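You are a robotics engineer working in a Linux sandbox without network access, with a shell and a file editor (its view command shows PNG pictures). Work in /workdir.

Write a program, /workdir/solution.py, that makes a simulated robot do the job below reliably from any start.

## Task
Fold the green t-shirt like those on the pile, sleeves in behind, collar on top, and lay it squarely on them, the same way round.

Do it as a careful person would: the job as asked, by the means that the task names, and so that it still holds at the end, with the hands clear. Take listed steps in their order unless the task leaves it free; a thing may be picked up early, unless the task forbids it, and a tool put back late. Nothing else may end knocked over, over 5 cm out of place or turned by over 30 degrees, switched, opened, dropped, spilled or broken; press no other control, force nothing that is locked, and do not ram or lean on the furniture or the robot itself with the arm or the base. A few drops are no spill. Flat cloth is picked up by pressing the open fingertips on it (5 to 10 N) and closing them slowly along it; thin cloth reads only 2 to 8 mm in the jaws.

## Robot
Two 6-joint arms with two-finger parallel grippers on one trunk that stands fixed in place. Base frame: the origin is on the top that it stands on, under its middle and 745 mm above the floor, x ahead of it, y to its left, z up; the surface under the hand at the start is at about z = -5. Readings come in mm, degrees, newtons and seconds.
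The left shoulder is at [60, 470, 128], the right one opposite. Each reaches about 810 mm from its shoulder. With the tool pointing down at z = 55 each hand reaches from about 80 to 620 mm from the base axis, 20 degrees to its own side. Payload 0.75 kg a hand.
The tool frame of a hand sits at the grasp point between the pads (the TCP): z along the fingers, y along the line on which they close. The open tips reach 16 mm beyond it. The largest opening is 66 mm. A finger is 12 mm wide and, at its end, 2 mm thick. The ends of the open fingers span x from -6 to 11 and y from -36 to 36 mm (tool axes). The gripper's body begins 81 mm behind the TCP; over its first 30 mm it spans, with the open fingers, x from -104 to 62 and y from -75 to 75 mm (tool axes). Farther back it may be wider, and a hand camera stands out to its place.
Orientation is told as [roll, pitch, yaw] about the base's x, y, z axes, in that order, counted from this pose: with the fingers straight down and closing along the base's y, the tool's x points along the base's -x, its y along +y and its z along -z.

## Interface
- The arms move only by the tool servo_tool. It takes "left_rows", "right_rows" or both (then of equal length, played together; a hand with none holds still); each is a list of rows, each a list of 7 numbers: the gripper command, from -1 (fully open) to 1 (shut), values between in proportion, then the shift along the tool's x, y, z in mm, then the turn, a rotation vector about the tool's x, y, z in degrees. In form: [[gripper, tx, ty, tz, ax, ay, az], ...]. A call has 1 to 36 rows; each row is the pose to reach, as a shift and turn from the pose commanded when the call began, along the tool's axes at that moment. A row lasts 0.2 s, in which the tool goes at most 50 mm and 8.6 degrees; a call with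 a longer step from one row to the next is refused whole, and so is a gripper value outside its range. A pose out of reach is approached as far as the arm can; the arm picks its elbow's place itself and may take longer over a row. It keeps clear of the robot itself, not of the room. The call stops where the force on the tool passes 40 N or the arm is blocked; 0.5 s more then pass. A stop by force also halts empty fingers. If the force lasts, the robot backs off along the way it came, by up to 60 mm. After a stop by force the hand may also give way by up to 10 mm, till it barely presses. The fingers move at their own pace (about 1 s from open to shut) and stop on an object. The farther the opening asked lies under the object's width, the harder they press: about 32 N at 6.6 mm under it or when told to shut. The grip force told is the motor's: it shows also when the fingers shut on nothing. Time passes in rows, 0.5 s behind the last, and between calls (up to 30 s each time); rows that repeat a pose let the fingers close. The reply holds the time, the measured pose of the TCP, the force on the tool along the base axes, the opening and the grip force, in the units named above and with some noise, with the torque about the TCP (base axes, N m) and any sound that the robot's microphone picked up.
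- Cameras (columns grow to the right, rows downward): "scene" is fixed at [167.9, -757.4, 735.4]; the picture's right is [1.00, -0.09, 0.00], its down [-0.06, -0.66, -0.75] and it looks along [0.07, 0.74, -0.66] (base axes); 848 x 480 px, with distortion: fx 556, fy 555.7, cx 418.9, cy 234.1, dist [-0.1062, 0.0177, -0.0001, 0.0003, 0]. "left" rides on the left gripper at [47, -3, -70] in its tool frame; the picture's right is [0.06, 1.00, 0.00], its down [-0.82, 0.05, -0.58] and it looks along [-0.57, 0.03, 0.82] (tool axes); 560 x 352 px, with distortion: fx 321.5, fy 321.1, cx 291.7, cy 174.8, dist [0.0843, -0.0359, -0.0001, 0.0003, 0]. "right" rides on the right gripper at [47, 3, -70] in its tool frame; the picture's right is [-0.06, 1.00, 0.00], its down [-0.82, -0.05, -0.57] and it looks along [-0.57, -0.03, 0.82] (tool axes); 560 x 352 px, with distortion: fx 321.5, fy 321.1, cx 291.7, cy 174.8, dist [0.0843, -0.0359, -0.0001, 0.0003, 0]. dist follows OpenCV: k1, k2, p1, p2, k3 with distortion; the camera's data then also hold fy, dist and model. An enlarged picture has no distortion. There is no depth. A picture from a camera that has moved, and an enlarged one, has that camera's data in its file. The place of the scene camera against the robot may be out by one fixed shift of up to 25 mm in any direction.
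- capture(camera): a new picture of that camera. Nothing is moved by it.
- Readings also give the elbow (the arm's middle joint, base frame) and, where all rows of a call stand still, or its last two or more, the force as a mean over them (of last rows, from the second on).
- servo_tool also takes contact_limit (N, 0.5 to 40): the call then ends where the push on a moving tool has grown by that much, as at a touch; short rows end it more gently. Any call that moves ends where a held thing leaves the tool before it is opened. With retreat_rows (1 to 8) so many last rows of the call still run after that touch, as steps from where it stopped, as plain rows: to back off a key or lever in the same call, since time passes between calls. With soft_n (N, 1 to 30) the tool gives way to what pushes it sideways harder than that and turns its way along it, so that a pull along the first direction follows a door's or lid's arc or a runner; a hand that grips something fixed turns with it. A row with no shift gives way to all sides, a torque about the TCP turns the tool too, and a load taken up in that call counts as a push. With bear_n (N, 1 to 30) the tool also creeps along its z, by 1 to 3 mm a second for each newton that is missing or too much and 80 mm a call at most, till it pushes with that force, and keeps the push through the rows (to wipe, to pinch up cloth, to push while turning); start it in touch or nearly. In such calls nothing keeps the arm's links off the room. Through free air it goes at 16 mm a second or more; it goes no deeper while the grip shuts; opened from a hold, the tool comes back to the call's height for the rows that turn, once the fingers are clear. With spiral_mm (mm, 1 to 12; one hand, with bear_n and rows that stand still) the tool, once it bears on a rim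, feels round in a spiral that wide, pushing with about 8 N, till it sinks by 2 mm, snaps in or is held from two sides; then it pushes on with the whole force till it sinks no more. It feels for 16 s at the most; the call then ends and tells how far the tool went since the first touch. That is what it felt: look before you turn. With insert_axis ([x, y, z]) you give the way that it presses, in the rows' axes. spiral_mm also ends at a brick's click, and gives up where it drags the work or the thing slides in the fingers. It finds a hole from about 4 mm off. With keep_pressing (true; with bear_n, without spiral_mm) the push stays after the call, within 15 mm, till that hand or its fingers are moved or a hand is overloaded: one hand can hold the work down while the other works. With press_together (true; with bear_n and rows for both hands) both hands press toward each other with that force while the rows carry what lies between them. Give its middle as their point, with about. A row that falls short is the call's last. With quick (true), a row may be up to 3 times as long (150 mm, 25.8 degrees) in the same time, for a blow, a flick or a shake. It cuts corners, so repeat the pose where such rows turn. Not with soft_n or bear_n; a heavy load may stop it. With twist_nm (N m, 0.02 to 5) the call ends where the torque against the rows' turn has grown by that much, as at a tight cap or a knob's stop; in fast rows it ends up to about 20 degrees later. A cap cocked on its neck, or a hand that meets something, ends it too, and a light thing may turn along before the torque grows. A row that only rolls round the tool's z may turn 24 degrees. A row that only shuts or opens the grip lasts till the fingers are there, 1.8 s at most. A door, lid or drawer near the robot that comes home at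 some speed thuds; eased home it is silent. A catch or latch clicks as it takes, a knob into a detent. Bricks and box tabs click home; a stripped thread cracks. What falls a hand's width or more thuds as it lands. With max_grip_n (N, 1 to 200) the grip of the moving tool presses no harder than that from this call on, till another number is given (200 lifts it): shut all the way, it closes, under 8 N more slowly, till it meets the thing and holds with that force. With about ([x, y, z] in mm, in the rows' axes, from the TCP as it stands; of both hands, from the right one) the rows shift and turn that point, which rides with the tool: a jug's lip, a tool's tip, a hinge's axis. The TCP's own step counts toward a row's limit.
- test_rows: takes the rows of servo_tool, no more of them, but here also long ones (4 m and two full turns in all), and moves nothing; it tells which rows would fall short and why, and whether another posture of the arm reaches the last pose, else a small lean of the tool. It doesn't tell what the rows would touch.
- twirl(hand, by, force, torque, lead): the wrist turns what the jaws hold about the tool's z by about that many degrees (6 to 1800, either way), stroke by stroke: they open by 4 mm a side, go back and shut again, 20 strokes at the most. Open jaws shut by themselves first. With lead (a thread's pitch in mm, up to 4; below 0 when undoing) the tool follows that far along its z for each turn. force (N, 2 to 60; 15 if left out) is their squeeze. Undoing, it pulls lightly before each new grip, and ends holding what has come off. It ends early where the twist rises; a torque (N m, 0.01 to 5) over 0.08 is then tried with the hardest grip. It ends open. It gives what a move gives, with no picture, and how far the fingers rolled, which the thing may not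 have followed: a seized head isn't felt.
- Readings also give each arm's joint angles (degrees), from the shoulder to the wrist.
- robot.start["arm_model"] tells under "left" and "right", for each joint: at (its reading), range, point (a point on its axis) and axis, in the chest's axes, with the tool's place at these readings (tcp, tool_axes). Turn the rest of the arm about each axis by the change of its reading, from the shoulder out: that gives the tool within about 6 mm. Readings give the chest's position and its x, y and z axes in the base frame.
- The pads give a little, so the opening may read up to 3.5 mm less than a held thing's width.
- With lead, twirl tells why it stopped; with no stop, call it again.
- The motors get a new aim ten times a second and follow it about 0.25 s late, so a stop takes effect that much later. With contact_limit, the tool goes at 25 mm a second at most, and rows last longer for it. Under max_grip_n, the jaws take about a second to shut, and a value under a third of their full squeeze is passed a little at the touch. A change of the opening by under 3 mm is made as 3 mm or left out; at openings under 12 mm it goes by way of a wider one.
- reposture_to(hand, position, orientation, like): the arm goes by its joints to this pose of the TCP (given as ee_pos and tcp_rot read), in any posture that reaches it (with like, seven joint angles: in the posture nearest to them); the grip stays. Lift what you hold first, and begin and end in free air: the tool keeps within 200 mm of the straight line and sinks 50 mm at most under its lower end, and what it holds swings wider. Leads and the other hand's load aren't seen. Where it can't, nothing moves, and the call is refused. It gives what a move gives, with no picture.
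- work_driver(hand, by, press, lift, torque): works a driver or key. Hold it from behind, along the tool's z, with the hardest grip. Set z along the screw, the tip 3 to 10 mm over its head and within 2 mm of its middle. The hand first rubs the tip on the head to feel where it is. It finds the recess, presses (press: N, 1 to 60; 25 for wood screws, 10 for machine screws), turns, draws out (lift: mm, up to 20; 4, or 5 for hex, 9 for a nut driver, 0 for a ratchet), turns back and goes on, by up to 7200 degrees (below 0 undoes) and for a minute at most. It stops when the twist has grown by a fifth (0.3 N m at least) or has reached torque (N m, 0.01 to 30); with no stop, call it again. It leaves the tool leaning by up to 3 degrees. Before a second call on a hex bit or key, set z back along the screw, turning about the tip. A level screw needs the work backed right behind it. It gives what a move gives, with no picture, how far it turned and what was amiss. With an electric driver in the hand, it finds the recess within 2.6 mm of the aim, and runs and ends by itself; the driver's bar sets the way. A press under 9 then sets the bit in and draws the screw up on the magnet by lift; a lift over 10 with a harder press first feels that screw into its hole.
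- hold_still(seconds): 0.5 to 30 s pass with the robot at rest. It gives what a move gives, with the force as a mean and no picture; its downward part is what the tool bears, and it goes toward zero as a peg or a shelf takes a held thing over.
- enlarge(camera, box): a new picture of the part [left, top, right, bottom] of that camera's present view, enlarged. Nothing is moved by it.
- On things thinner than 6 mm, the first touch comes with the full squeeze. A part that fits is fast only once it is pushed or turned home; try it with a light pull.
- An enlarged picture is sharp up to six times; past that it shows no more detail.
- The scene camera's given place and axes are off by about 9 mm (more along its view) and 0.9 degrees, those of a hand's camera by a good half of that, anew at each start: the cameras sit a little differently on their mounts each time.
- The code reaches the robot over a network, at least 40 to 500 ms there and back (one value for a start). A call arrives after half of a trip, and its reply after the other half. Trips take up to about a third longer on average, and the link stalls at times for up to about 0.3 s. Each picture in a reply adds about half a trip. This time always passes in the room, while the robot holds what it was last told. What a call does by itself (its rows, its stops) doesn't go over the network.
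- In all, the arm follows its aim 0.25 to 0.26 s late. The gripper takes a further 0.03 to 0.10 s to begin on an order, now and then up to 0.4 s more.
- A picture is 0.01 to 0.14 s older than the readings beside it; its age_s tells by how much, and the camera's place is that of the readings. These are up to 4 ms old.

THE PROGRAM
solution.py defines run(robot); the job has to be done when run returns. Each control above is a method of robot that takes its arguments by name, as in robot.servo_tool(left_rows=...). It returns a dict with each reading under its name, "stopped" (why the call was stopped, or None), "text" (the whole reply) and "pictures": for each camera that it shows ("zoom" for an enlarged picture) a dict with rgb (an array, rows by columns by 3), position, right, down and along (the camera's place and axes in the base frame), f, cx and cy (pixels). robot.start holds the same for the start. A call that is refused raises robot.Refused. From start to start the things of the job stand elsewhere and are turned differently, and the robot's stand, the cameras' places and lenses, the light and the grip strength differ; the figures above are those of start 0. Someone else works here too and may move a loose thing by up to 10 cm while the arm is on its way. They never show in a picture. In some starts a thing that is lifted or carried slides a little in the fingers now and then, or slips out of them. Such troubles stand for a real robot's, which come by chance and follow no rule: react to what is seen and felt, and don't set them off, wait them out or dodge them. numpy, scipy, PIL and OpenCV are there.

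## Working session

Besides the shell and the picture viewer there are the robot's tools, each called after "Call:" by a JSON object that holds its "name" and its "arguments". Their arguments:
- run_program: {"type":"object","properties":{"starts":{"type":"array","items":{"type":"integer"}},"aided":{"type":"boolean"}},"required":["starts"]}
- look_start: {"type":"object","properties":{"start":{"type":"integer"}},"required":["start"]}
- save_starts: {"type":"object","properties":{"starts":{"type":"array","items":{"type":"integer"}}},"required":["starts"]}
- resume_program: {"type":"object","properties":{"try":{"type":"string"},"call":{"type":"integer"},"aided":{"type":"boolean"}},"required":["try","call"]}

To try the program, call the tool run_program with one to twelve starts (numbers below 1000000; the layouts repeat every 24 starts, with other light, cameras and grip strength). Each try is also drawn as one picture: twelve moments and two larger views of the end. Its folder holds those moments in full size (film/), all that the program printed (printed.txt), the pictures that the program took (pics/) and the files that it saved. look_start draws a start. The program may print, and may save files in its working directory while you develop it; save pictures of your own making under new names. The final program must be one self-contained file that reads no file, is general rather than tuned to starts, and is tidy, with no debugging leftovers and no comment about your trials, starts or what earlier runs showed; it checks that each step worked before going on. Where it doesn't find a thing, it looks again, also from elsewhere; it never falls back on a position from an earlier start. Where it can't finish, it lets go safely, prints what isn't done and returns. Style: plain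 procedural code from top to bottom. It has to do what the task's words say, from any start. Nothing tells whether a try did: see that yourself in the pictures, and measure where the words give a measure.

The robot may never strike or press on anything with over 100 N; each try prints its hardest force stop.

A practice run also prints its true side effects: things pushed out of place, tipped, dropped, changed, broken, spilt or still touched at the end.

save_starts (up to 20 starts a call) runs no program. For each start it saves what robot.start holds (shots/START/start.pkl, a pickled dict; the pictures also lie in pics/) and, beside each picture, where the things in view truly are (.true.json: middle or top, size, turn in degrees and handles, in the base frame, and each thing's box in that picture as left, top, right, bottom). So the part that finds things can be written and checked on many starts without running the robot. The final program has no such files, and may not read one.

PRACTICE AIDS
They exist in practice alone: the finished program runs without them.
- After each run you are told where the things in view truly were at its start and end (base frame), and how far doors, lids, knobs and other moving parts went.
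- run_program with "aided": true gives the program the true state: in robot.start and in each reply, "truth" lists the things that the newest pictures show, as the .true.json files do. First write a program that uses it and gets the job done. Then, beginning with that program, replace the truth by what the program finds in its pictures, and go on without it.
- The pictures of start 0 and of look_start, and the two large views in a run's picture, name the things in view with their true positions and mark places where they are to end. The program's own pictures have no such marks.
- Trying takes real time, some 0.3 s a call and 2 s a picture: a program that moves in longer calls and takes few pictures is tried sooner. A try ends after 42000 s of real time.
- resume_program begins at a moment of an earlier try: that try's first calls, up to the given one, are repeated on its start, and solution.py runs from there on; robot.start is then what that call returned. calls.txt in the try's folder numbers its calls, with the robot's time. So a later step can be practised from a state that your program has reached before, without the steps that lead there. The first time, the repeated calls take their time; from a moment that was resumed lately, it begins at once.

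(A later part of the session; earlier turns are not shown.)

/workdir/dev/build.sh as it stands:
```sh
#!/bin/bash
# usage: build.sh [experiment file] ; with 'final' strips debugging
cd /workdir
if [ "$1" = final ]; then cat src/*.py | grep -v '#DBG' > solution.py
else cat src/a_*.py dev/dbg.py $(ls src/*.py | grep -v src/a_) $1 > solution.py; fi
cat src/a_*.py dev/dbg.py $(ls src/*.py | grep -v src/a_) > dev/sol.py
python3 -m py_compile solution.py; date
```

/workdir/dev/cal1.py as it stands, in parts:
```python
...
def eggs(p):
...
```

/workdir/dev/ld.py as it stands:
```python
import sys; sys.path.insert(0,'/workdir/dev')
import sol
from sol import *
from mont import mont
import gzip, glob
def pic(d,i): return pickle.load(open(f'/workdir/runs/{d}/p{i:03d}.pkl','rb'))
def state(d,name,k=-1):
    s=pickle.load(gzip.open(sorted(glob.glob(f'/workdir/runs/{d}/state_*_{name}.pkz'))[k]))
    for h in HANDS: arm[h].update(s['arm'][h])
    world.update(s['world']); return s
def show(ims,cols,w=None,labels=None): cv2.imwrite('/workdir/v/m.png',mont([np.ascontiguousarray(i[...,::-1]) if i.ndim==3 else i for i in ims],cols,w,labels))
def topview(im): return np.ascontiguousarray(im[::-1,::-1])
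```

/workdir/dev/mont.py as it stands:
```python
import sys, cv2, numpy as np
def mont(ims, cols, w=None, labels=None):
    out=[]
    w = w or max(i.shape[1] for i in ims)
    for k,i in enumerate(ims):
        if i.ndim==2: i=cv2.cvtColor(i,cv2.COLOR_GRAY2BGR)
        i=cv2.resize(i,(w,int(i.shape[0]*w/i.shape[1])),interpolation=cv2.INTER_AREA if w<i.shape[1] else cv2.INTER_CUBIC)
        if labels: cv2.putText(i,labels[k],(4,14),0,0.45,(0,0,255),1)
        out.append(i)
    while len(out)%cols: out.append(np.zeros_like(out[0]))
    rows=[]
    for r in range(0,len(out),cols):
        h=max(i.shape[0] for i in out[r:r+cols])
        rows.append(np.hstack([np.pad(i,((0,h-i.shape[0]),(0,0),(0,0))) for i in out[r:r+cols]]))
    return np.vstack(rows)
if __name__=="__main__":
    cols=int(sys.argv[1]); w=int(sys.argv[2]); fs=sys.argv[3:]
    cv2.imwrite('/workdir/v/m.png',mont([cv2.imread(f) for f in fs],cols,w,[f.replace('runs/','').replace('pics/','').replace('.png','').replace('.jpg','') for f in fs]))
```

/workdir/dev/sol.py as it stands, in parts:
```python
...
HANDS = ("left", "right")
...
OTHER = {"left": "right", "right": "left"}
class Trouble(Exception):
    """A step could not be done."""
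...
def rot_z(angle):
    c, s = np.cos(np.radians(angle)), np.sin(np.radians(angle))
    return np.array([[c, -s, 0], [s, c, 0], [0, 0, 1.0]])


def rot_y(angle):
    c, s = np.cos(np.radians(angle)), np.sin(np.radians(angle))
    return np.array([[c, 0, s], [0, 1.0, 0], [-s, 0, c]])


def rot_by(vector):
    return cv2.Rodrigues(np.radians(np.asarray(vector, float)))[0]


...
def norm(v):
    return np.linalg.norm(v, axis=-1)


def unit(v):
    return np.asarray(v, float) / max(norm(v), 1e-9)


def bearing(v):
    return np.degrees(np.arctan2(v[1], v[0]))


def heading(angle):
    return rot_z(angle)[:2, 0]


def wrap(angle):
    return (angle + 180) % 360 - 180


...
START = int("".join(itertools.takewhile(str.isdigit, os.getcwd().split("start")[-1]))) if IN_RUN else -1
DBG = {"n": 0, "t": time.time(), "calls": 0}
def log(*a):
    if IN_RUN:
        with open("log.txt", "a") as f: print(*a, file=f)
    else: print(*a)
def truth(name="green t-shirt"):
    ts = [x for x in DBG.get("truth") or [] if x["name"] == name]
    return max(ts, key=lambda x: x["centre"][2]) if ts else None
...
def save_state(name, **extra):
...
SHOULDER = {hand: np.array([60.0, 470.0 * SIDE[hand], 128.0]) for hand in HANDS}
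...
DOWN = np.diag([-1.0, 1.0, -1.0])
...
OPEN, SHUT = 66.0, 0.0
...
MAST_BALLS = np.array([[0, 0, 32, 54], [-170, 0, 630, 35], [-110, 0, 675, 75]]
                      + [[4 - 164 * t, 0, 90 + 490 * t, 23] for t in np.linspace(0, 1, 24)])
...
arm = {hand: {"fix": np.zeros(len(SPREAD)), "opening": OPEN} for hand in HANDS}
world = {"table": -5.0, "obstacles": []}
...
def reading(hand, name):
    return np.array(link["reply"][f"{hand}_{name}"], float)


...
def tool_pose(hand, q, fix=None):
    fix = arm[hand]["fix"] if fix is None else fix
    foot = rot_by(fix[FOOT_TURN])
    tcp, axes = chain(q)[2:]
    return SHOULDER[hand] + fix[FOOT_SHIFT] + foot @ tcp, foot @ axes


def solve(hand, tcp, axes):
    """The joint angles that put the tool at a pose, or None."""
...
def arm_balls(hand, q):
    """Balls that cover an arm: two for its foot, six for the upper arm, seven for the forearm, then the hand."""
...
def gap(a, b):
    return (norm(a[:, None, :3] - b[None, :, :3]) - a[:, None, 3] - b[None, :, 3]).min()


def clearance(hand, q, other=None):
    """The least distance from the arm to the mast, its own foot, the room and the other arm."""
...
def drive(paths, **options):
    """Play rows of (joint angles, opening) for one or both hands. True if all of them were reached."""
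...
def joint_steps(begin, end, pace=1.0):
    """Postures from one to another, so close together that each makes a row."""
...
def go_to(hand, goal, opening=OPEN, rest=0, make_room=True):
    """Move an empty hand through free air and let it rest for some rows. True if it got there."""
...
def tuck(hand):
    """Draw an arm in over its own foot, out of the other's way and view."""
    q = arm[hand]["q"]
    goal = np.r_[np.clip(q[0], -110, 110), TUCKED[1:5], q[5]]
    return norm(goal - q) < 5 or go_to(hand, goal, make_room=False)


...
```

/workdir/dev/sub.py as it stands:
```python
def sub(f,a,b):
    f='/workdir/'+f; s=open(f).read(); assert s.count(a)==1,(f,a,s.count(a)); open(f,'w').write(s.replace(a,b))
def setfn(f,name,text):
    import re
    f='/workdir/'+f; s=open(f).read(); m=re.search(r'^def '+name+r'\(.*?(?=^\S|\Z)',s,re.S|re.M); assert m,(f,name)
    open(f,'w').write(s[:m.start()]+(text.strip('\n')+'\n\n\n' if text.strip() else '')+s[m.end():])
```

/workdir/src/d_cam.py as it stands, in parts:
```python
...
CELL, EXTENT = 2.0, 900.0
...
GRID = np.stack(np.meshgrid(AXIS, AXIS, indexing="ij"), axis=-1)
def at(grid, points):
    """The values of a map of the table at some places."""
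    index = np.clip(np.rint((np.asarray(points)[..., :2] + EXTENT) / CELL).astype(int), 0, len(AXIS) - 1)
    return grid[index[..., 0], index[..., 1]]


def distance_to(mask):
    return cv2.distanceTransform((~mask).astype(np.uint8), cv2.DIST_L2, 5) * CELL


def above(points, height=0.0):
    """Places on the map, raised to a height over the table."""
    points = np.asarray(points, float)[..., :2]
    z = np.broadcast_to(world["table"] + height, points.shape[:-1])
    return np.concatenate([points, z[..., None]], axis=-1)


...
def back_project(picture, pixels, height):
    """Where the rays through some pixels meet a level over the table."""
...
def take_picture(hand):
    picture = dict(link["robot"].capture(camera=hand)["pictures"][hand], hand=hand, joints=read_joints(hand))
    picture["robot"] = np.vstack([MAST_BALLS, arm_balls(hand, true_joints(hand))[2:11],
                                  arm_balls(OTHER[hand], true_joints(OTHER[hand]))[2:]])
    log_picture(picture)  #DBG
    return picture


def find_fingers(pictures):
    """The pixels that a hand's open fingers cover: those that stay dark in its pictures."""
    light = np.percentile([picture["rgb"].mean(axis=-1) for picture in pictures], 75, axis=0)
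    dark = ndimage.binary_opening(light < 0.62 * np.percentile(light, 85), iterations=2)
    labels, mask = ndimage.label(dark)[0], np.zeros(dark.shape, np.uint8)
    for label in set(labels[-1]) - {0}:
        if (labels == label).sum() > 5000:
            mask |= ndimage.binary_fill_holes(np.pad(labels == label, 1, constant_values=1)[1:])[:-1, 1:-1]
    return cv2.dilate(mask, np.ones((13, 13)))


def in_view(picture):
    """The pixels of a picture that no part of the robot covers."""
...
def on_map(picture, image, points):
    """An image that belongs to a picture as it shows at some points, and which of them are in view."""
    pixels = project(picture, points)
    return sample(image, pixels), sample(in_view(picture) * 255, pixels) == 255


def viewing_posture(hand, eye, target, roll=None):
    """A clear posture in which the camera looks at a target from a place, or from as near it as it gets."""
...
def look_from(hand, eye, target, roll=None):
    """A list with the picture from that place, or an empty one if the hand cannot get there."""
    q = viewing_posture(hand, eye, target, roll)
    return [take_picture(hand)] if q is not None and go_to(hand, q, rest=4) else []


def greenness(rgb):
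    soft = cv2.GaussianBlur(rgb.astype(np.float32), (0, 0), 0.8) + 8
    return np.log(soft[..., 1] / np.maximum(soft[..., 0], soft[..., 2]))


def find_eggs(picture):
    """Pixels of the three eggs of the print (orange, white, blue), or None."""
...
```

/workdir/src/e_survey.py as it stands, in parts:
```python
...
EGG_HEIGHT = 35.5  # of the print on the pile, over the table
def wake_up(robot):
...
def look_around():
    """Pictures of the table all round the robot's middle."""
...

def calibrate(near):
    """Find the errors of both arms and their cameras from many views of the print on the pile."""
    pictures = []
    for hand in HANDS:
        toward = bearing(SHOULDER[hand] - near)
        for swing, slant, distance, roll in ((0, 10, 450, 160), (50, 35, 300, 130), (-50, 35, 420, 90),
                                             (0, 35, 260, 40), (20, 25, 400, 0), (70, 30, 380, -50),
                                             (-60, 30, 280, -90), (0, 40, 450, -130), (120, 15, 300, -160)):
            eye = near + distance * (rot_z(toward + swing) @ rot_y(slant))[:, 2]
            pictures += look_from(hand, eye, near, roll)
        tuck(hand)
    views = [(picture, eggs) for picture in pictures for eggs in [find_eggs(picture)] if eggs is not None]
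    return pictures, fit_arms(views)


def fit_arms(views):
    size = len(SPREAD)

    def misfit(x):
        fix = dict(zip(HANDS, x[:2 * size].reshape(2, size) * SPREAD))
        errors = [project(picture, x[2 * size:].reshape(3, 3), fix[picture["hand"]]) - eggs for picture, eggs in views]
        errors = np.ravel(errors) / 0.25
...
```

View /workdir/v/m.png

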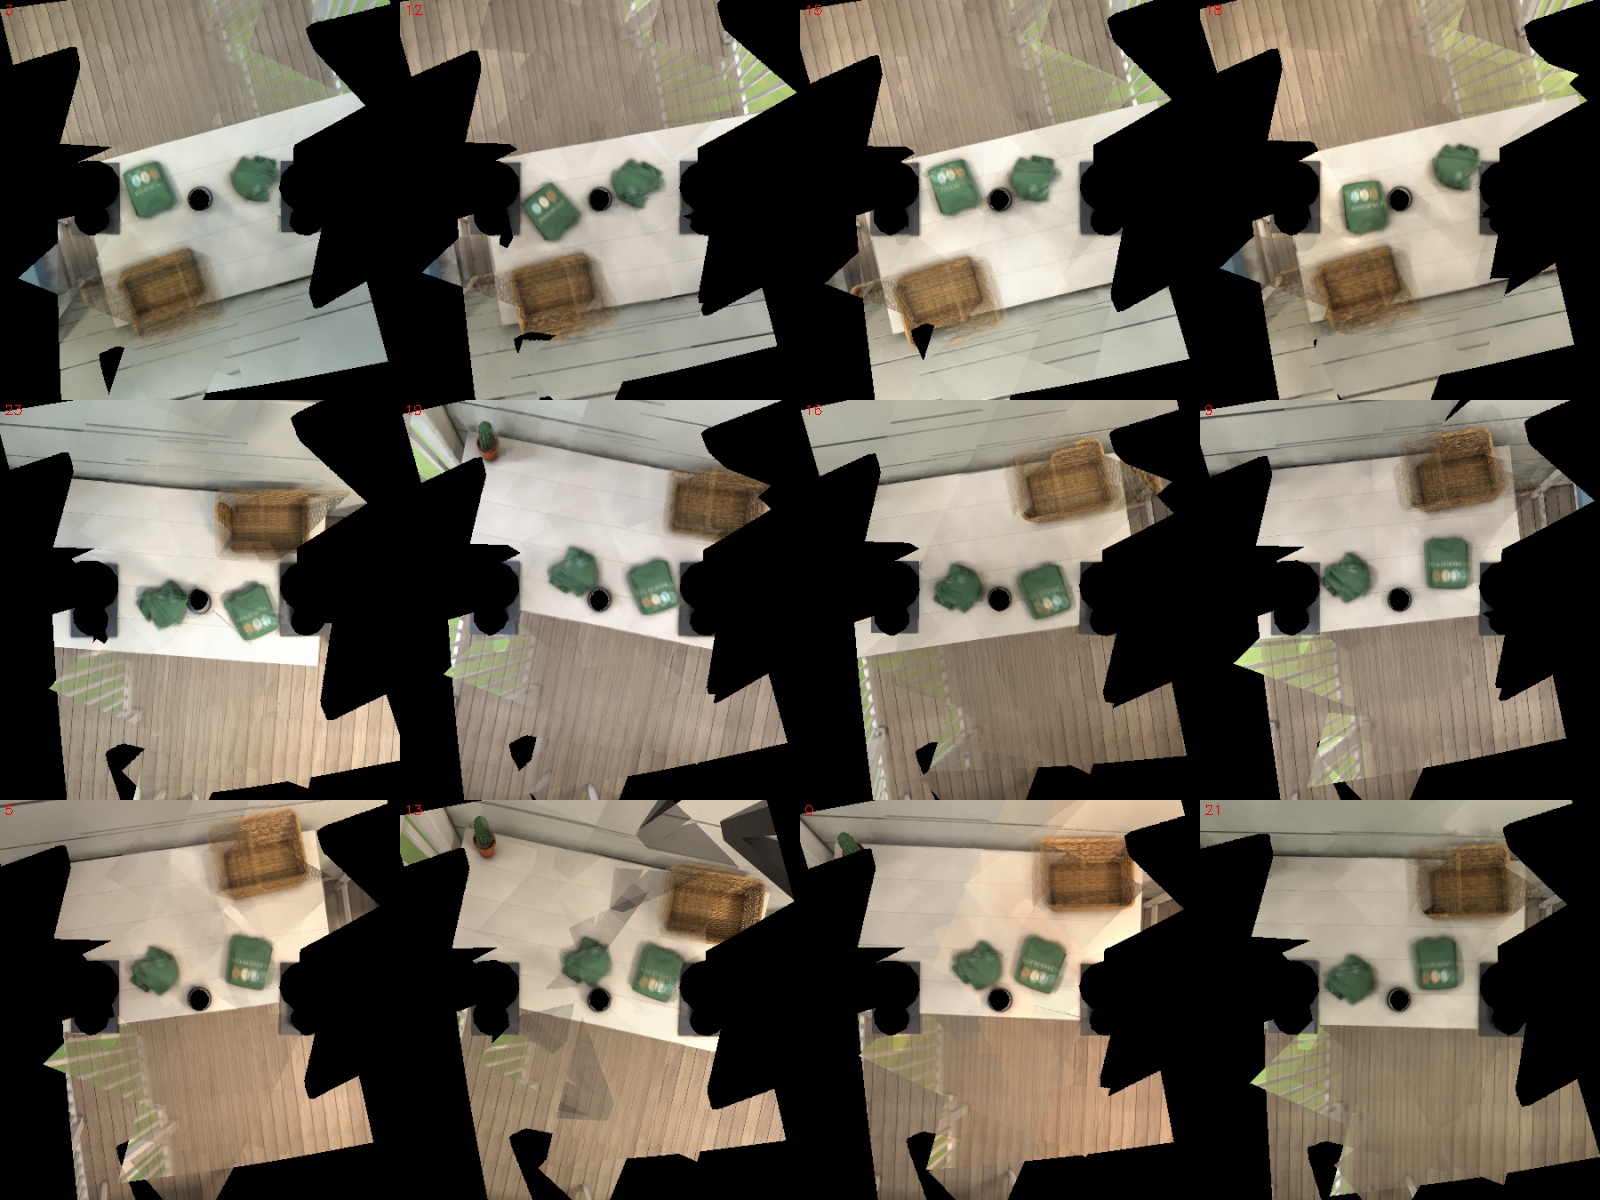

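```bash
cd /workdir && cat > /tmp/t.py <<'E'
exec(open('/workdir/dev/ld.py').read())
np.set_printoptions(precision=3)
ims=[];lab=[]
for n in (3,23,13,0):
    d=f'010_start{n}'; s=state(d,'survey')
    P=[pic(d,i) for i in s['around']]; C=[pic(d,i) for i in s['cal']]
    for h in HANDS: arm[h]['fingers']=find_fingers([p for p in P+C if p['hand']==h])
    G=above(GRID[::2,::2]); F=[]
    near=(norm(G[...,:2])<330)&(norm(G[...,:2])>70)
    for h in HANDS:
        f=[]
        for p in P:
            if p['hand']!=h: continue
            im,ok=on_map(p,np.log(cv2.GaussianBlur(p['rgb'].astype('f'),(0,0),2)+5),G); im[~ok]=np.nan; f.append(im)
        f=np.array(f); v=f[:,near].reshape(-1,3); v=v[np.isfinite(v[:,0])]; b=v.sum(1); ref=np.median(v[b>np.percentile(b,70)],axis=0)
        print(n,h,np.exp(ref))
        F.append(f-ref)
    import warnings; warnings.simplefilter('ignore')
    m=np.nanmedian(np.concatenate(F),axis=0)
    for k,sc in (((1/3,1/3,1/3),250),((-.5,1,-.5),2500),((1,0,-1),600)):
        ims.append(topview(np.clip(np.nan_to_num(128+sc*(m@np.array(k))),0,255).astype(np.uint8))); lab.append(str(n))
    L=np.percentile([p['rgb'].mean(-1) for p in P+C if p['hand']=='right'],75,axis=0); ims.append(L.astype(np.uint8)); lab.append('')
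show(ims,4,360,lab)
E
python3 /tmp/t.py
```

```text
3 left [228.452 230.502 219.094]
3 right [219.921 223.103 215.64 ]
23 left [248.54  248.263 237.363]
23 right [259.094 258.605 250.252]
13 left [223.061 210.329 186.661]
13 right [249.526 233.399 209.277]
0 left [219.744 206.305 187.08 ]
0 right [254.32  220.355 187.81 ]
```

View /workdir/v/m.png

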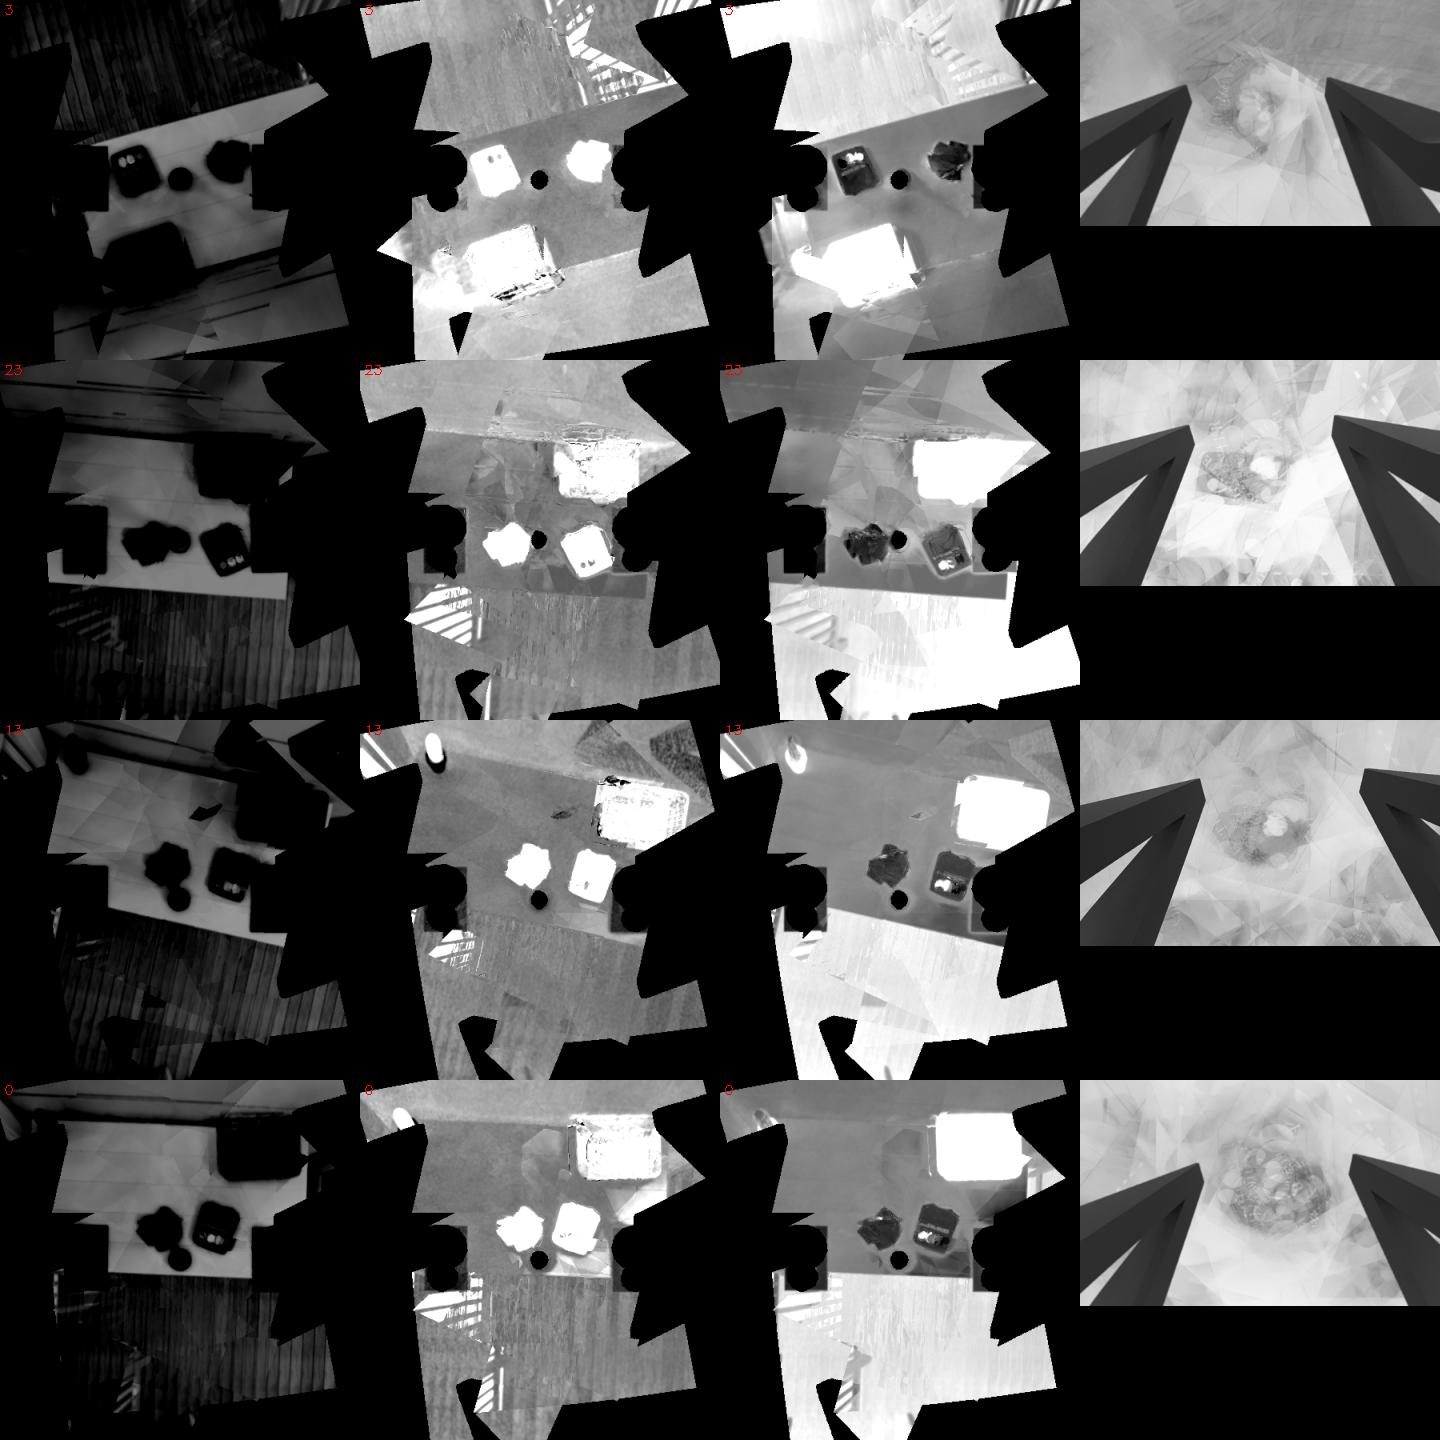

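```bash
cd /workdir && cat > /tmp/t.py <<'E'
exec(open('/workdir/dev/sub.py').read())
setfn('src/d_cam.py','find_fingers','''def find_fingers(pictures):
    """The pixels that a hand's open fingers cover: those that stay dark in its pictures."""
    light = np.percentile([picture["rgb"].mean(axis=-1) for picture in pictures], 75, axis=0)
    dark = ndimage.binary_opening(light < 0.55 * np.percentile(light, 85), iterations=2)
    labels, mask = ndimage.label(dark)[0], np.zeros(dark.shape, np.uint8)
    rows, columns = dark.shape
    for column in (3, columns - 4):
        finger = labels == np.bincount(labels[:, column], minlength=2)[1:].argmax() + 1
        outline = np.vstack([np.argwhere(finger)[:, ::-1], [column, rows]])
        cv2.fillPoly(mask, [cv2.convexHull(outline.astype(np.int32))], 1)
    return cv2.dilate(mask, np.ones((15, 15)))
''')
sub('src/d_cam.py','def above(','''def depth_in(mask):
    """How far each cell lies inside a mask; below zero outside it."""
    return distance_to(~mask) - distance_to(mask)


def without_specks(mask, radius):
    return distance_to(distance_to(~mask) > radius) <= radius


def largest_part(mask):
    labels, count = ndimage.label(mask)
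    return labels == np.bincount(labels.ravel())[1:].argmax() + 1 if count else mask


def placed(points, origin, angle):
    """Points of a flat shape that is turned by an angle and put at a place."""
    return np.asarray(points, float) @ rot_z(angle)[:2, :2].T + origin


def seen_from(points, origin, angle):
    """The reverse of placed."""
    return (np.asarray(points, float) - origin) @ rot_z(angle)[:2, :2]


def above(''')
setfn('src/e_survey.py','calibrate','''def calibrate(near):
    """Find the errors of both arms and their cameras from many views of the print on the pile."""
    views = []
    for hand in HANDS:
        toward, wanted = bearing(SHOULDER[hand] - near), len(views) + 10
        for k in range(60):
            swing, slant, distance, roll = (k * np.array([0.618, 0.414, 0.732, 0.11])) % 1
            eye = near + (260 + 220 * distance + 4 * k) * (rot_z(toward + 150 * swing - 75) @ rot_y(12 + 33 * slant))[:, 2]
            q = viewing_posture(hand, eye, near, 160 - 320 * roll)
            if q is not None:
                sight = np.c_[np.linspace(tool_pose(hand, q)[0], near, 20), np.full(20, 25)]
                if gap(sight, MAST_BALLS) > 0 and go_to(hand, q, rest=5):
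                    picture = take_picture(hand)
                    views += [(picture, eggs) for eggs in [find_eggs(picture)] if eggs is not None]
            if len(views) == wanted:
                break
        tuck(hand)
    if len(views) < 6:
        raise Trouble("the print on the pile does not show well enough")
    return fit_arms(views)
''')
open('/workdir/src/e_survey.py','a').write('''def set_pile(eggs):
    """Note where the pile lies, from the eggs of its print. Its angle is the way that the collar points."""
    angle = bearing(eggs[2] - eggs[0]) + 90
    world["pile"] = eggs[:, :2].mean(axis=0) + EGGS_BELOW_MIDDLE * heading(angle), angle


def pile_cells(margin):
    return np.all(np.abs(seen_from(GRID, *world["pile"])) < PILE_SIZE / 2 + margin, axis=-1)


def long_edges(slope, cells):
    """The table's two long edges as (outward direction, distance), from a map of how brightness changes."""
    def strongest(angle):
        out = heading(angle)
        beyond = cells @ out > 40
        votes = np.bincount((cells[beyond] @ out / 4).astype(int), np.clip(-slope[beyond] @ out, -0.03, 0.03))
        votes = ndimage.gaussian_filter1d(votes, 1.5)
        return votes.max(), out, 4.0 * votes.argmax()

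    pairs = [(strongest(angle), strongest(angle + 180)) for angle in range(180)]
    return [edge[1:] for edge in max(pairs, key=lambda pair: pair[0][0] + pair[1][0])]


def map_table(pictures):
    """Note where the table is bare, and where walls and other things stand."""
    cells = GRID[::2, ::2]
    colours, slopes = [], []
    for hand in HANDS:
        own = [picture for picture in pictures if picture["hand"] == hand]
        arm[hand]["fingers"] = find_fingers(own)
        views = [on_map(picture, np.log(cv2.GaussianBlur(picture["rgb"].astype(np.float32), (0, 0), 2) + 5),
                        above(cells)) for picture in own]
        nearby = np.vstack([colour[shown & (norm(cells) < 330)] for colour, shown in views])
        white = np.median(nearby[nearby.sum(axis=1) > np.percentile(nearby.sum(axis=1), 70)], axis=0)
        for colour, shown in views:
            colours.append(np.ma.array(colour - white, mask=np.dstack([~shown] * 3)))
            slope = np.dstack(np.gradient(cv2.GaussianBlur(colour.mean(axis=-1), (0, 0), 1.5)))
            slopes.append(np.ma.array(slope, mask=np.dstack([~ndimage.binary_erosion(shown, iterations=4)] * 2)))
    red, green, blue = np.ma.median(np.ma.stack(colours), axis=0).filled(np.nan).transpose(2, 0, 1)
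    brown, leafy = red - blue > 0.13, green - red > 0.12
    bare = ~brown & ~leafy & (green > -0.95)
    top, walls = np.ones(GRID.shape[:2], bool), np.zeros(GRID.shape[:2], bool)
    for out, distance in long_edges(np.ma.stack(slopes).mean(axis=0).filled(0), cells):
        top &= GRID @ out < distance - 4
        if brown[(np.abs(cells @ out - distance - 70) < 50) & np.isfinite(red)].mean() < 0.6:
            walls |= GRID @ out > distance
    bare, leafy, shown = (np.kron(mask, np.ones((2, 2), bool)) for mask in (bare, leafy, np.isfinite(red)))
    feet = (norm(GRID) < 58) | ((np.abs(GRID[..., 0]) < 166) & (np.abs(np.abs(GRID[..., 1]) - 470) < 108))
    shirt = ndimage.binary_fill_holes(largest_part(leafy & top & ~pile_cells(20)))
    known = distance_to(shirt | feet | pile_cells(10)) < 30
    things = without_specks(top & shown & ~bare & ~known, 12)
    world["top"] = top & (shown | known) & ~feet & (distance_to(things) > 4)
    world["obstacles"] = [(np.minimum(distance_to(walls), 999), 2000), (np.minimum(distance_to(things), 999), 150)]
    return shirt


''')
sub('src/e_survey.py','over the table\n','''over the table
EGGS_BELOW_MIDDLE = 60.0
PILE_SIZE = np.array([229.0, 189.0])
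PILE_HEIGHT = 38.0
''')
open('/workdir/src/f_carry.py','w').write('''# ---------------------------------------------------------------- pinching and carrying
# A pose is [x, y, height, line, lean x, lean y]: where the fingertips are over the table, the bearing of the
# line on which they close, and by how many degrees the fingers point away from straight down.

TIP = np.array([2.5, 0.0, 16.0])
UP = np.array([0, 0, 1.0, 0, 0, 0])
HOVER, PRESS = 70.0, 5.0


def posture(hand, pose):
    axes = rot_by([pose[5], -pose[4], 0]) @ rot_z(pose[3] - 90) @ DOWN
    return solve(hand, above(pose, pose[2]) - axes @ TIP, axes)


def is_clear(hand, poses):
    postures = [posture(hand, pose) for pose in poses]
    return (all(q is not None for q in postures) and np.abs(np.diff(postures, axis=0)).max(initial=0) < 60
            and all(clearance(hand, q) > 8 for q in postures))


def pinch_poses(hand, grasp):
    """The poses from which a hand can pinch at a place, the most upright and best aligned first."""
    choices = itertools.product(range(-grasp["slack"], grasp["slack"] + 1, 15), range(-40, 41, 10), (0, 180))
    for turn, lean, flip in sorted(choices, key=lambda choice: abs(choice[0]) + abs(choice[1])):
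        line = grasp["line"] + turn + flip
        pose = np.r_[grasp["place"], grasp["height"] + abs(lean) / 7, line, lean * heading(line + 90)]
        if is_clear(hand, [pose - PRESS * UP, pose + HOVER * UP]):
            yield pose


def poses_along(hand, pose, stops):
    """Poses for stops given as (x, y, height, turn since the pinch), leaning as far as the reach asks, or None."""
    poses = [pose]
    for stop in stops:
        out = bearing(stop[:2] - SHOULDER[hand][:2])
        leans = [poses[-1][4:]] + [lean * heading(out + swing) for lean in range(-30, 91, 10) for swing in (0, -40, 40)]
        for lean in sorted(leans, key=lambda lean: norm(lean - poses[-1][4:]) + 0.5 * norm(lean)):
            goal = np.r_[stop[:3], pose[3] + stop[3], lean]
            if is_clear(hand, [goal]) and is_clear(hand, np.linspace(poses[-1], goal, 7)):
                poses.append(goal)
                break
        else:
            return None
    return poses


def rows_through(poses, paces):
    """Postures, one a row, that take the hands through their poses together, or None."""
    rows = {hand: [] for hand in poses}
    for i, pace in enumerate(paces):
        changes = [way[i + 1] - way[i] for way in poses.values()]
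        count = int(max(max(norm(change[:3]) / pace, norm(change[3:]) / (0.2 * pace + 2)) for change in changes)) + 1
        for hand, way in poses.items():
            rows[hand] += [posture(hand, pose) for pose in np.linspace(way[i], way[i + 1], count + 1)[1:]]
    if any(q is None for way in rows.values() for q in way):
        return None
    if len(rows) == 2 and any(gap(arm_balls("left", a), arm_balls("right", b)) < 8
                              for a, b in zip(rows["left"], rows["right"])):
        return None
    return rows


def plan_carry(grasps, stops, paces):
    """How the hands pinch and carry cloth through stops, at so many mm a row to each. None if they cannot."""
    poses = {}
    for hand, grasp in grasps.items():
        if hand not in grasp:
            grasp[hand] = list(itertools.islice(pinch_poses(hand, grasp), 3))
        ways = (poses_along(hand, pose, np.vstack([stops[hand], stops[hand][-1] + HOVER * UP[:4]])) for pose in grasp[hand])
        poses[hand] = next((way for way in ways if way), None)
        if poses[hand] is None:
            return None
    plan = {"down": rows_through({hand: [way[0] + rise * UP for rise in (HOVER, HOVER, 10, -PRESS)]
                                  for hand, way in poses.items()}, (40, 31, 8)),
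            "carry": rows_through(poses, paces),
            "away": rows_through({hand: way[-2:] for hand, way in poses.items()}, (40,))}
    return dict(plan, grasps=grasps, poses=poses) if all(plan.values()) else None


def play(rows, opening, **options):
    return drive({hand: [(q, opening) for q in way] for hand, way in rows.items()}, **options)


def let_go(hands):
    """Open the fingers where they are, rise and draw the arms in."""
    play({hand: [arm[hand]["q"]] for hand in hands}, OPEN)
    for hand in hands:
        tcp, axes = tool_pose(hand, arm[hand]["q"])
        q = solve(hand, tcp + [0, 0, 40] - 30 * axes[:, 2], axes)
        if q is not None and tcp[2] < world["table"] + 100:
            play({hand: joint_steps(arm[hand]["q"], q)}, OPEN)
        tuck(hand)


def carry_out(plan):
    """Pinch, carry and let go. True if the cloth stayed in the fingers all the way."""
    hands = list(plan["grasps"])
    opening = max(grasp["opening"] for grasp in plan["grasps"].values())
    log("PLAN", {h: np.array(w) for h, w in plan["poses"].items()})  #DBG
    if len(hands) == 1:
        tuck(OTHER[hands[0]])
    done = (all(go_to(hand, plan["down"][hand][0], opening, make_room=hand == hands[0]) for hand in hands)
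            and drive({hand: [(q, opening) for q in way[1:] + way[-1:]] + [(way[-1], SHUT)]
                       for hand, way in plan["down"].items()})
            and all(reading(hand, "width") > 0.6 for hand in hands)
            and play(plan["carry"], SHUT, quick=True)
            and all(reading(hand, "width") > 0.3 for hand in hands))
    if done and drive({hand: [(q, 24) for q in [arm[hand]["q"]] + way] for hand, way in plan["away"].items()}, quick=True):
        for hand in hands:
            tuck(hand)
    else:
        let_go(hands)
    return done


''')
open('/workdir/src/g_shirt.py','w').write('''# ---------------------------------------------------------------- seeing the shirt

def look_at(place, shift=(0, 0), height=500):
    """A list with a picture from over a place, by whichever hand gets there."""
    for hand in sorted(HANDS, key=lambda hand: norm(place - SHOULDER[hand][:2])):
        tuck(OTHER[hand])
        pictures = look_from(hand, above(place + shift, height), above(place), np.copysign(150, arm[hand]["q"][5]))
        if pictures:
            return pictures
    return []


def outline_of(mask):
    contours = cv2.findContours(mask.astype(np.uint8), cv2.RETR_EXTERNAL, cv2.CHAIN_APPROX_NONE)[0]
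    return max(contours, key=len)[:, 0, ::-1] * CELL - EXTENT


def shirt_in(pictures):
    """The cells that the shirt covers in all pictures that show them, and how many pictures show each cell."""
    count, bare = np.zeros(GRID.shape[:2], int), ~world["top"] | pile_cells(8)
    for picture in pictures:
        if "green" not in picture:
            green, shown = on_map(picture, greenness(picture["rgb"]), above(GRID, 4))
            picture["green"] = green > 0.16, shown
        green, shown = picture["green"]
        count += shown
        bare = bare | (shown & ~green)
    return ndimage.binary_fill_holes(largest_part(without_specks((count > 0) & ~bare, 3))), count


def see_shirt(near):
    """Look at the shirt from several places, till all of its outline has shown twice."""
    pictures, target = [], near
    for k in range(8):
        pictures += look_at(target, 70 * heading(137 * k), 520 - 40 * (k % 3))
        mask, count = shirt_in(pictures)
        if mask.sum() * CELL ** 2 < 12000:
            unseen = largest_part(world["top"] & (count == 0) & (norm(GRID) < 650))
            target = GRID[unseen].mean(axis=0) if unseen.any() else near
            continue
        missing = (distance_to(mask) < 12) & world["top"] & (count < 2)
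        if k >= 2 and missing.sum() * CELL ** 2 < 300 * (k - 1):
            break
        target = GRID[largest_part(missing) if missing.any() else mask].mean(axis=0)
    if mask.sum() * CELL ** 2 < 12000:
        raise Trouble("the shirt is not to be seen on the table")
    shirt = {"mask": mask, "outline": outline_of(mask), "middle": GRID[mask].mean(axis=0), "pictures": pictures}
    save_state("shirt", shirt=shirt)  #DBG
    return shirt


''')
open('/workdir/src/h_spread.py','w').write('''# ---------------------------------------------------------------- spreading the shirt out

def ease(hand, points):
    """Zero where a hand reaches the table at ease, and ever less the more it has to stretch or draw in."""
    distance = norm(points - SHOULDER[hand][:2])
    return -np.maximum(0, np.maximum(distance - 590, 2 * (260 - distance))) ** 2 / 300


def sites(footprint, reach):
    """Places and angles at which a shape fits on the table and is in reach, the best first."""
    room = np.minimum(depth_in(world["top"] & ~pile_cells(5)), 30)
    lattice = GRID[::10, ::10][world["top"][::10, ::10]]
    found = []
    for angle in range(0, 360, 10):
        fit = at(room, lattice[:, None] + placed(footprint, 0, angle))
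        score = fit.mean(axis=1) + 0.3 * fit.min(axis=1) + reach(lambda point: lattice + placed(point, 0, angle))
        found.append(np.c_[score, lattice, np.full(len(lattice), angle)])
    found = np.vstack(found)
    for _ in range(60):
        score, *origin, angle = found[found[:, 0].argmax()]
        yield score, np.array(origin), angle
        found = found[(norm(found[:, 1:3] - origin) > 35) | (np.abs(wrap(found[:, 3] - angle)) > 15)]


def corner_grasp(shirt, corner):
    """A pinch just inside a corner of the shirt's outline."""
    cloth = GRID[shirt["mask"]]
    inward = unit(cloth[norm(cloth - corner) < 45].mean(axis=0) - corner)
    return {"place": corner + 15 * inward, "line": bearing(inward) + ACROSS, "slack": 90, "height": 0, "opening": 40}


def hang_by_one(shirt, corner):
    """A plan to lift the shirt by one place till it hangs free, and to trail it out on the table."""
    length = 500
    grasp = corner_grasp(shirt, corner)
    footprint = [(-length * t, side * (20 + 100 * min(t, 1.7 - t))) for t in np.linspace(0, 1, 8) for side in (-1, 0, 1)]
    for hand in sorted(HANDS, key=lambda hand: norm(corner - SHOULDER[hand][:2])):
        if next(pinch_poses(hand, grasp), None) is None:
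            continue
        for _, end, angle in sites(footprint, lambda put: ease(hand, put((0, 0))) + ease(hand, put((-length, 0)))
                                   + ease(OTHER[hand], put((30 - length, 0)))):
            begin = placed((-length - 10, 0), end, angle)
            turn = wrap(angle - bearing(corner - grasp["place"]))
            stops = np.array([[*grasp["place"], 60, 0], [*(0.6 * grasp["place"] + 0.4 * begin), 330, 0.4 * turn],
                              [*begin, length + 30, turn], [*begin, length + 30, turn], [*begin, length + 20, turn],
                              [*(0.5 * begin + 0.5 * end), length / 2 + 20, turn], [*end, 12, turn]])
            plan = plan_carry({hand: grasp}, {hand: stops}, (35, 80, 80, 40, 40, 50, 50))
            if plan:
                return dict(plan, ends=[end], angle=angle, middle=(begin + end) / 2)
    return None


def hang_by_two(grasps, width, depth, sides=(1, -1), drag=30):
    """A plan to lift the shirt by two places, stretch it between them and trail it out on the table."""
    footprint = [(-depth * t, width * s / 2 * (1 - 0.4 * t)) for t in np.linspace(0, 1, 6) for s in (-1, 0, 1)]
    first, second = (grasp["place"] for grasp in grasps)
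    options = []
    for hands, side in itertools.product((HANDS, HANDS[::-1]), sides):
        if all(next(pinch_poses(hand, grasp), None) is not None for hand, grasp in zip(hands, grasps)):
            ends = np.array([(0, side * width / 2), (0, -side * width / 2)])
            options += [(*site, hands, ends) for site in sites(footprint, lambda put: sum(
                ease(hand, put(end)) + ease(hand, put(end - (depth, 0))) for hand, end in zip(hands, ends)))]
    for _, origin, angle, hands, ends in sorted(options, key=lambda option: -option[0])[:80]:
        begins, ends = placed(ends - (depth + drag, 0), origin, angle), placed(ends, origin, angle)
        turn = wrap(bearing(ends[1] - ends[0]) - bearing(second - first))
        stops = {hand: np.array([[*place, 60, 0], [*(0.6 * place + 0.4 * begin), 0.75 * depth, 0.4 * turn],
                                 [*begin, depth + 40, turn], [*begin, depth + 40, turn], [*begin, depth + 30, turn],
                                 [*(0.5 * begin + 0.5 * end), depth / 2 + 20, turn], [*end, 12, turn]])
                 for hand, place, begin, end in zip(hands, (first, second), begins, ends)}
        plan = abs(turn) < 120 and plan_carry(dict(zip(hands, grasps)), stops, (35, 70, 70, 40, 40, 50, 50))
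        if plan:
            return dict(plan, ends=ends, angle=angle, middle=(begins + ends).mean(axis=0) / 2)
    return None


''')
open('/workdir/dev/e5.py','w').write('''ACROSS = 90 * (START % 2)
def survey(robot):
    wake_up(robot)
    pictures=look_around()
    seen=[back_project(p,e,EGG_HEIGHT)[1] for p in pictures for e in [find_eggs(p)] if e is not None]
    set_pile(calibrate(np.median(seen,axis=0)))
    log("pile",world["pile"],world["table"],truth("folded green t-shirt"))
    return see_shirt(GRID[map_table(pictures)].mean(axis=0))
def extreme(shirt,d): return shirt["outline"][np.argmax(shirt["outline"]@d)]
@guarded
def run(robot):
    shirt=survey(robot)
    mode="heap"
    for step in range(5):
        o=shirt["outline"]; plan=None
        if mode=="heap":
            cs=[extreme(shirt,heading(a)) for a in range(0,360,20)]
            for c in sorted(cs,key=lambda c:-norm(c-shirt["middle"])):
                plan=hang_by_one(shirt,c)
                if plan: break
            nxt="one"
        elif mode=="one":
            a=extreme(shirt,heading(last["angle"])); b=o[np.argmax(norm(o-a))]
            log("LENGTH",norm(a-b))
            if norm(a-b)>425:
                g=[corner_grasp(shirt,a),corner_grasp(shirt,b)]
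                plan=hang_by_two(g,norm(g[0]["place"]-g[1]["place"]),310); nxt="two"
            if not plan: plan=hang_by_one(shirt,b); nxt="one"
        else:
            d=extreme(shirt,-heading(last["angle"]))
            a=max((extreme(shirt,heading(last["angle"]+s)) for s in (70,-70)),key=lambda e:norm(e-d))
            log("SPAN",norm(a-d))
            g=[corner_grasp(shirt,a),corner_grasp(shirt,d)]
            plan=hang_by_two(g,norm(g[0]["place"]-g[1]["place"]),350); nxt="done"
        log("STEP",mode,nxt,bool(plan))
        if not plan: return
        ok=carry_out(plan); last=plan
        log("RESULT",ok)
        shirt=see_shirt(plan["middle"] if ok else shirt["middle"])
        mode=nxt if ok else "heap"
        if mode=="done": return
''')
E
python3 /tmp/t.py; dev/build.sh dev/e5.py; cat > /tmp/t.py <<'E'
exec(open('/workdir/dev/ld.py').read())
sol.ACROSS=0
ims=[];lab=[]
def px(p): return tuple(int(v) for v in ((p[1]+EXTENT)/CELL,(p[0]+EXTENT)/CELL))
for n in (3,12,15,18,23,19,16,9,5,13,0,21):
    d=f'010_start{n}'; s=state(d,'survey')
    P=[pic(d,i) for i in s['around']]
    set_pile(s['eggs']); t=time.time(); m=map_table(P); t1=time.time()
    mask,count=shirt_in([pic(d,i) for i in s['heap']]); shirt={"mask": mask, "outline": outline_of(mask), "middle": GRID[mask].mean(axis=0)}
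    im=np.zeros(GRID.shape[:2]+(3,),np.uint8); im[world['top']]=200; im[world['obstacles'][0][0]==0]=(90,90,160); im[world['obstacles'][1][0]==0]=(160,90,0); im[pile_cells(0)]=(0,90,0); im[mask]=(0,200,0)
    o=shirt['outline']; t2=time.time()
    for k,c in enumerate(sorted([o[np.argmax(o@heading(a))] for a in range(0,360,20)],key=lambda c:-norm(c-shirt['middle']))):
        plan=hang_by_one(shirt,c)
        if plan: break
    t3=time.time()
    if plan:
        for h,w in plan['poses'].items(): cv2.polylines(im,[np.array([px(p) for p in w])],False,(255,0,0),3)
        e=plan['ends'][0]; g=[dict(place=p,line=plan['angle'],slack=90,height=0,opening=40) for p in (e,e-460*heading(plan['angle']))]
        p2=hang_by_two(g,460,310)
        if p2:
            for h,w in p2['poses'].items(): cv2.polylines(im,[np.array([px(p) for p in w])],False,(0,0,255),2); cv2.circle(im,px(w[-1]),6,(0,0,255),-1)
    print(n,k,bool(plan),bool(p2),np.diff([t,t1,t2,t3,time.time()]),plan and [len(w) for w in plan['carry'].values()],p2 and [len(w) for w in p2['carry'].values()])
    ims.append(topview(im)[60:-60,60:-60]); lab.append(str(n))
show(ims,4,320,lab)
E
python3 /tmp/t.py
```

```text
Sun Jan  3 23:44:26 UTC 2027
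3 0 True True [2.9 0.4 0.1 0.6] [29] [22, 22]
12 0 True True [2.7 0.4 0.1 2.5] [28] [22, 22]
15 0 True True [2.8 0.4 0.1 0.6] [29] [23, 23]
18 0 True True [2.4 0.4 0.1 0.8] [28] [19, 19]
23 0 True True [2.3 0.3 0.1 0.6] [27] [22, 22]
19 0 True True [2.5 0.4 0.1 0.5] [27] [22, 22]
16 0 True True [2.6 0.4 0.1 0.6] [28] [21, 21]
9 0 True True [2.2 0.4 0.1 0.7] [27] [22, 22]
5 0 True True [2.7 0.4 0.1 0.5] [28] [22, 22]
13 0 True True [2.6 0.4 0.1 0.6] [27] [22, 22]
0 0 True True [2.6 0.4 0.1 0.6] [27] [22, 22]
21 0 True True [2.7 0.5 0.1 0.7] [27] [22, 22]
```

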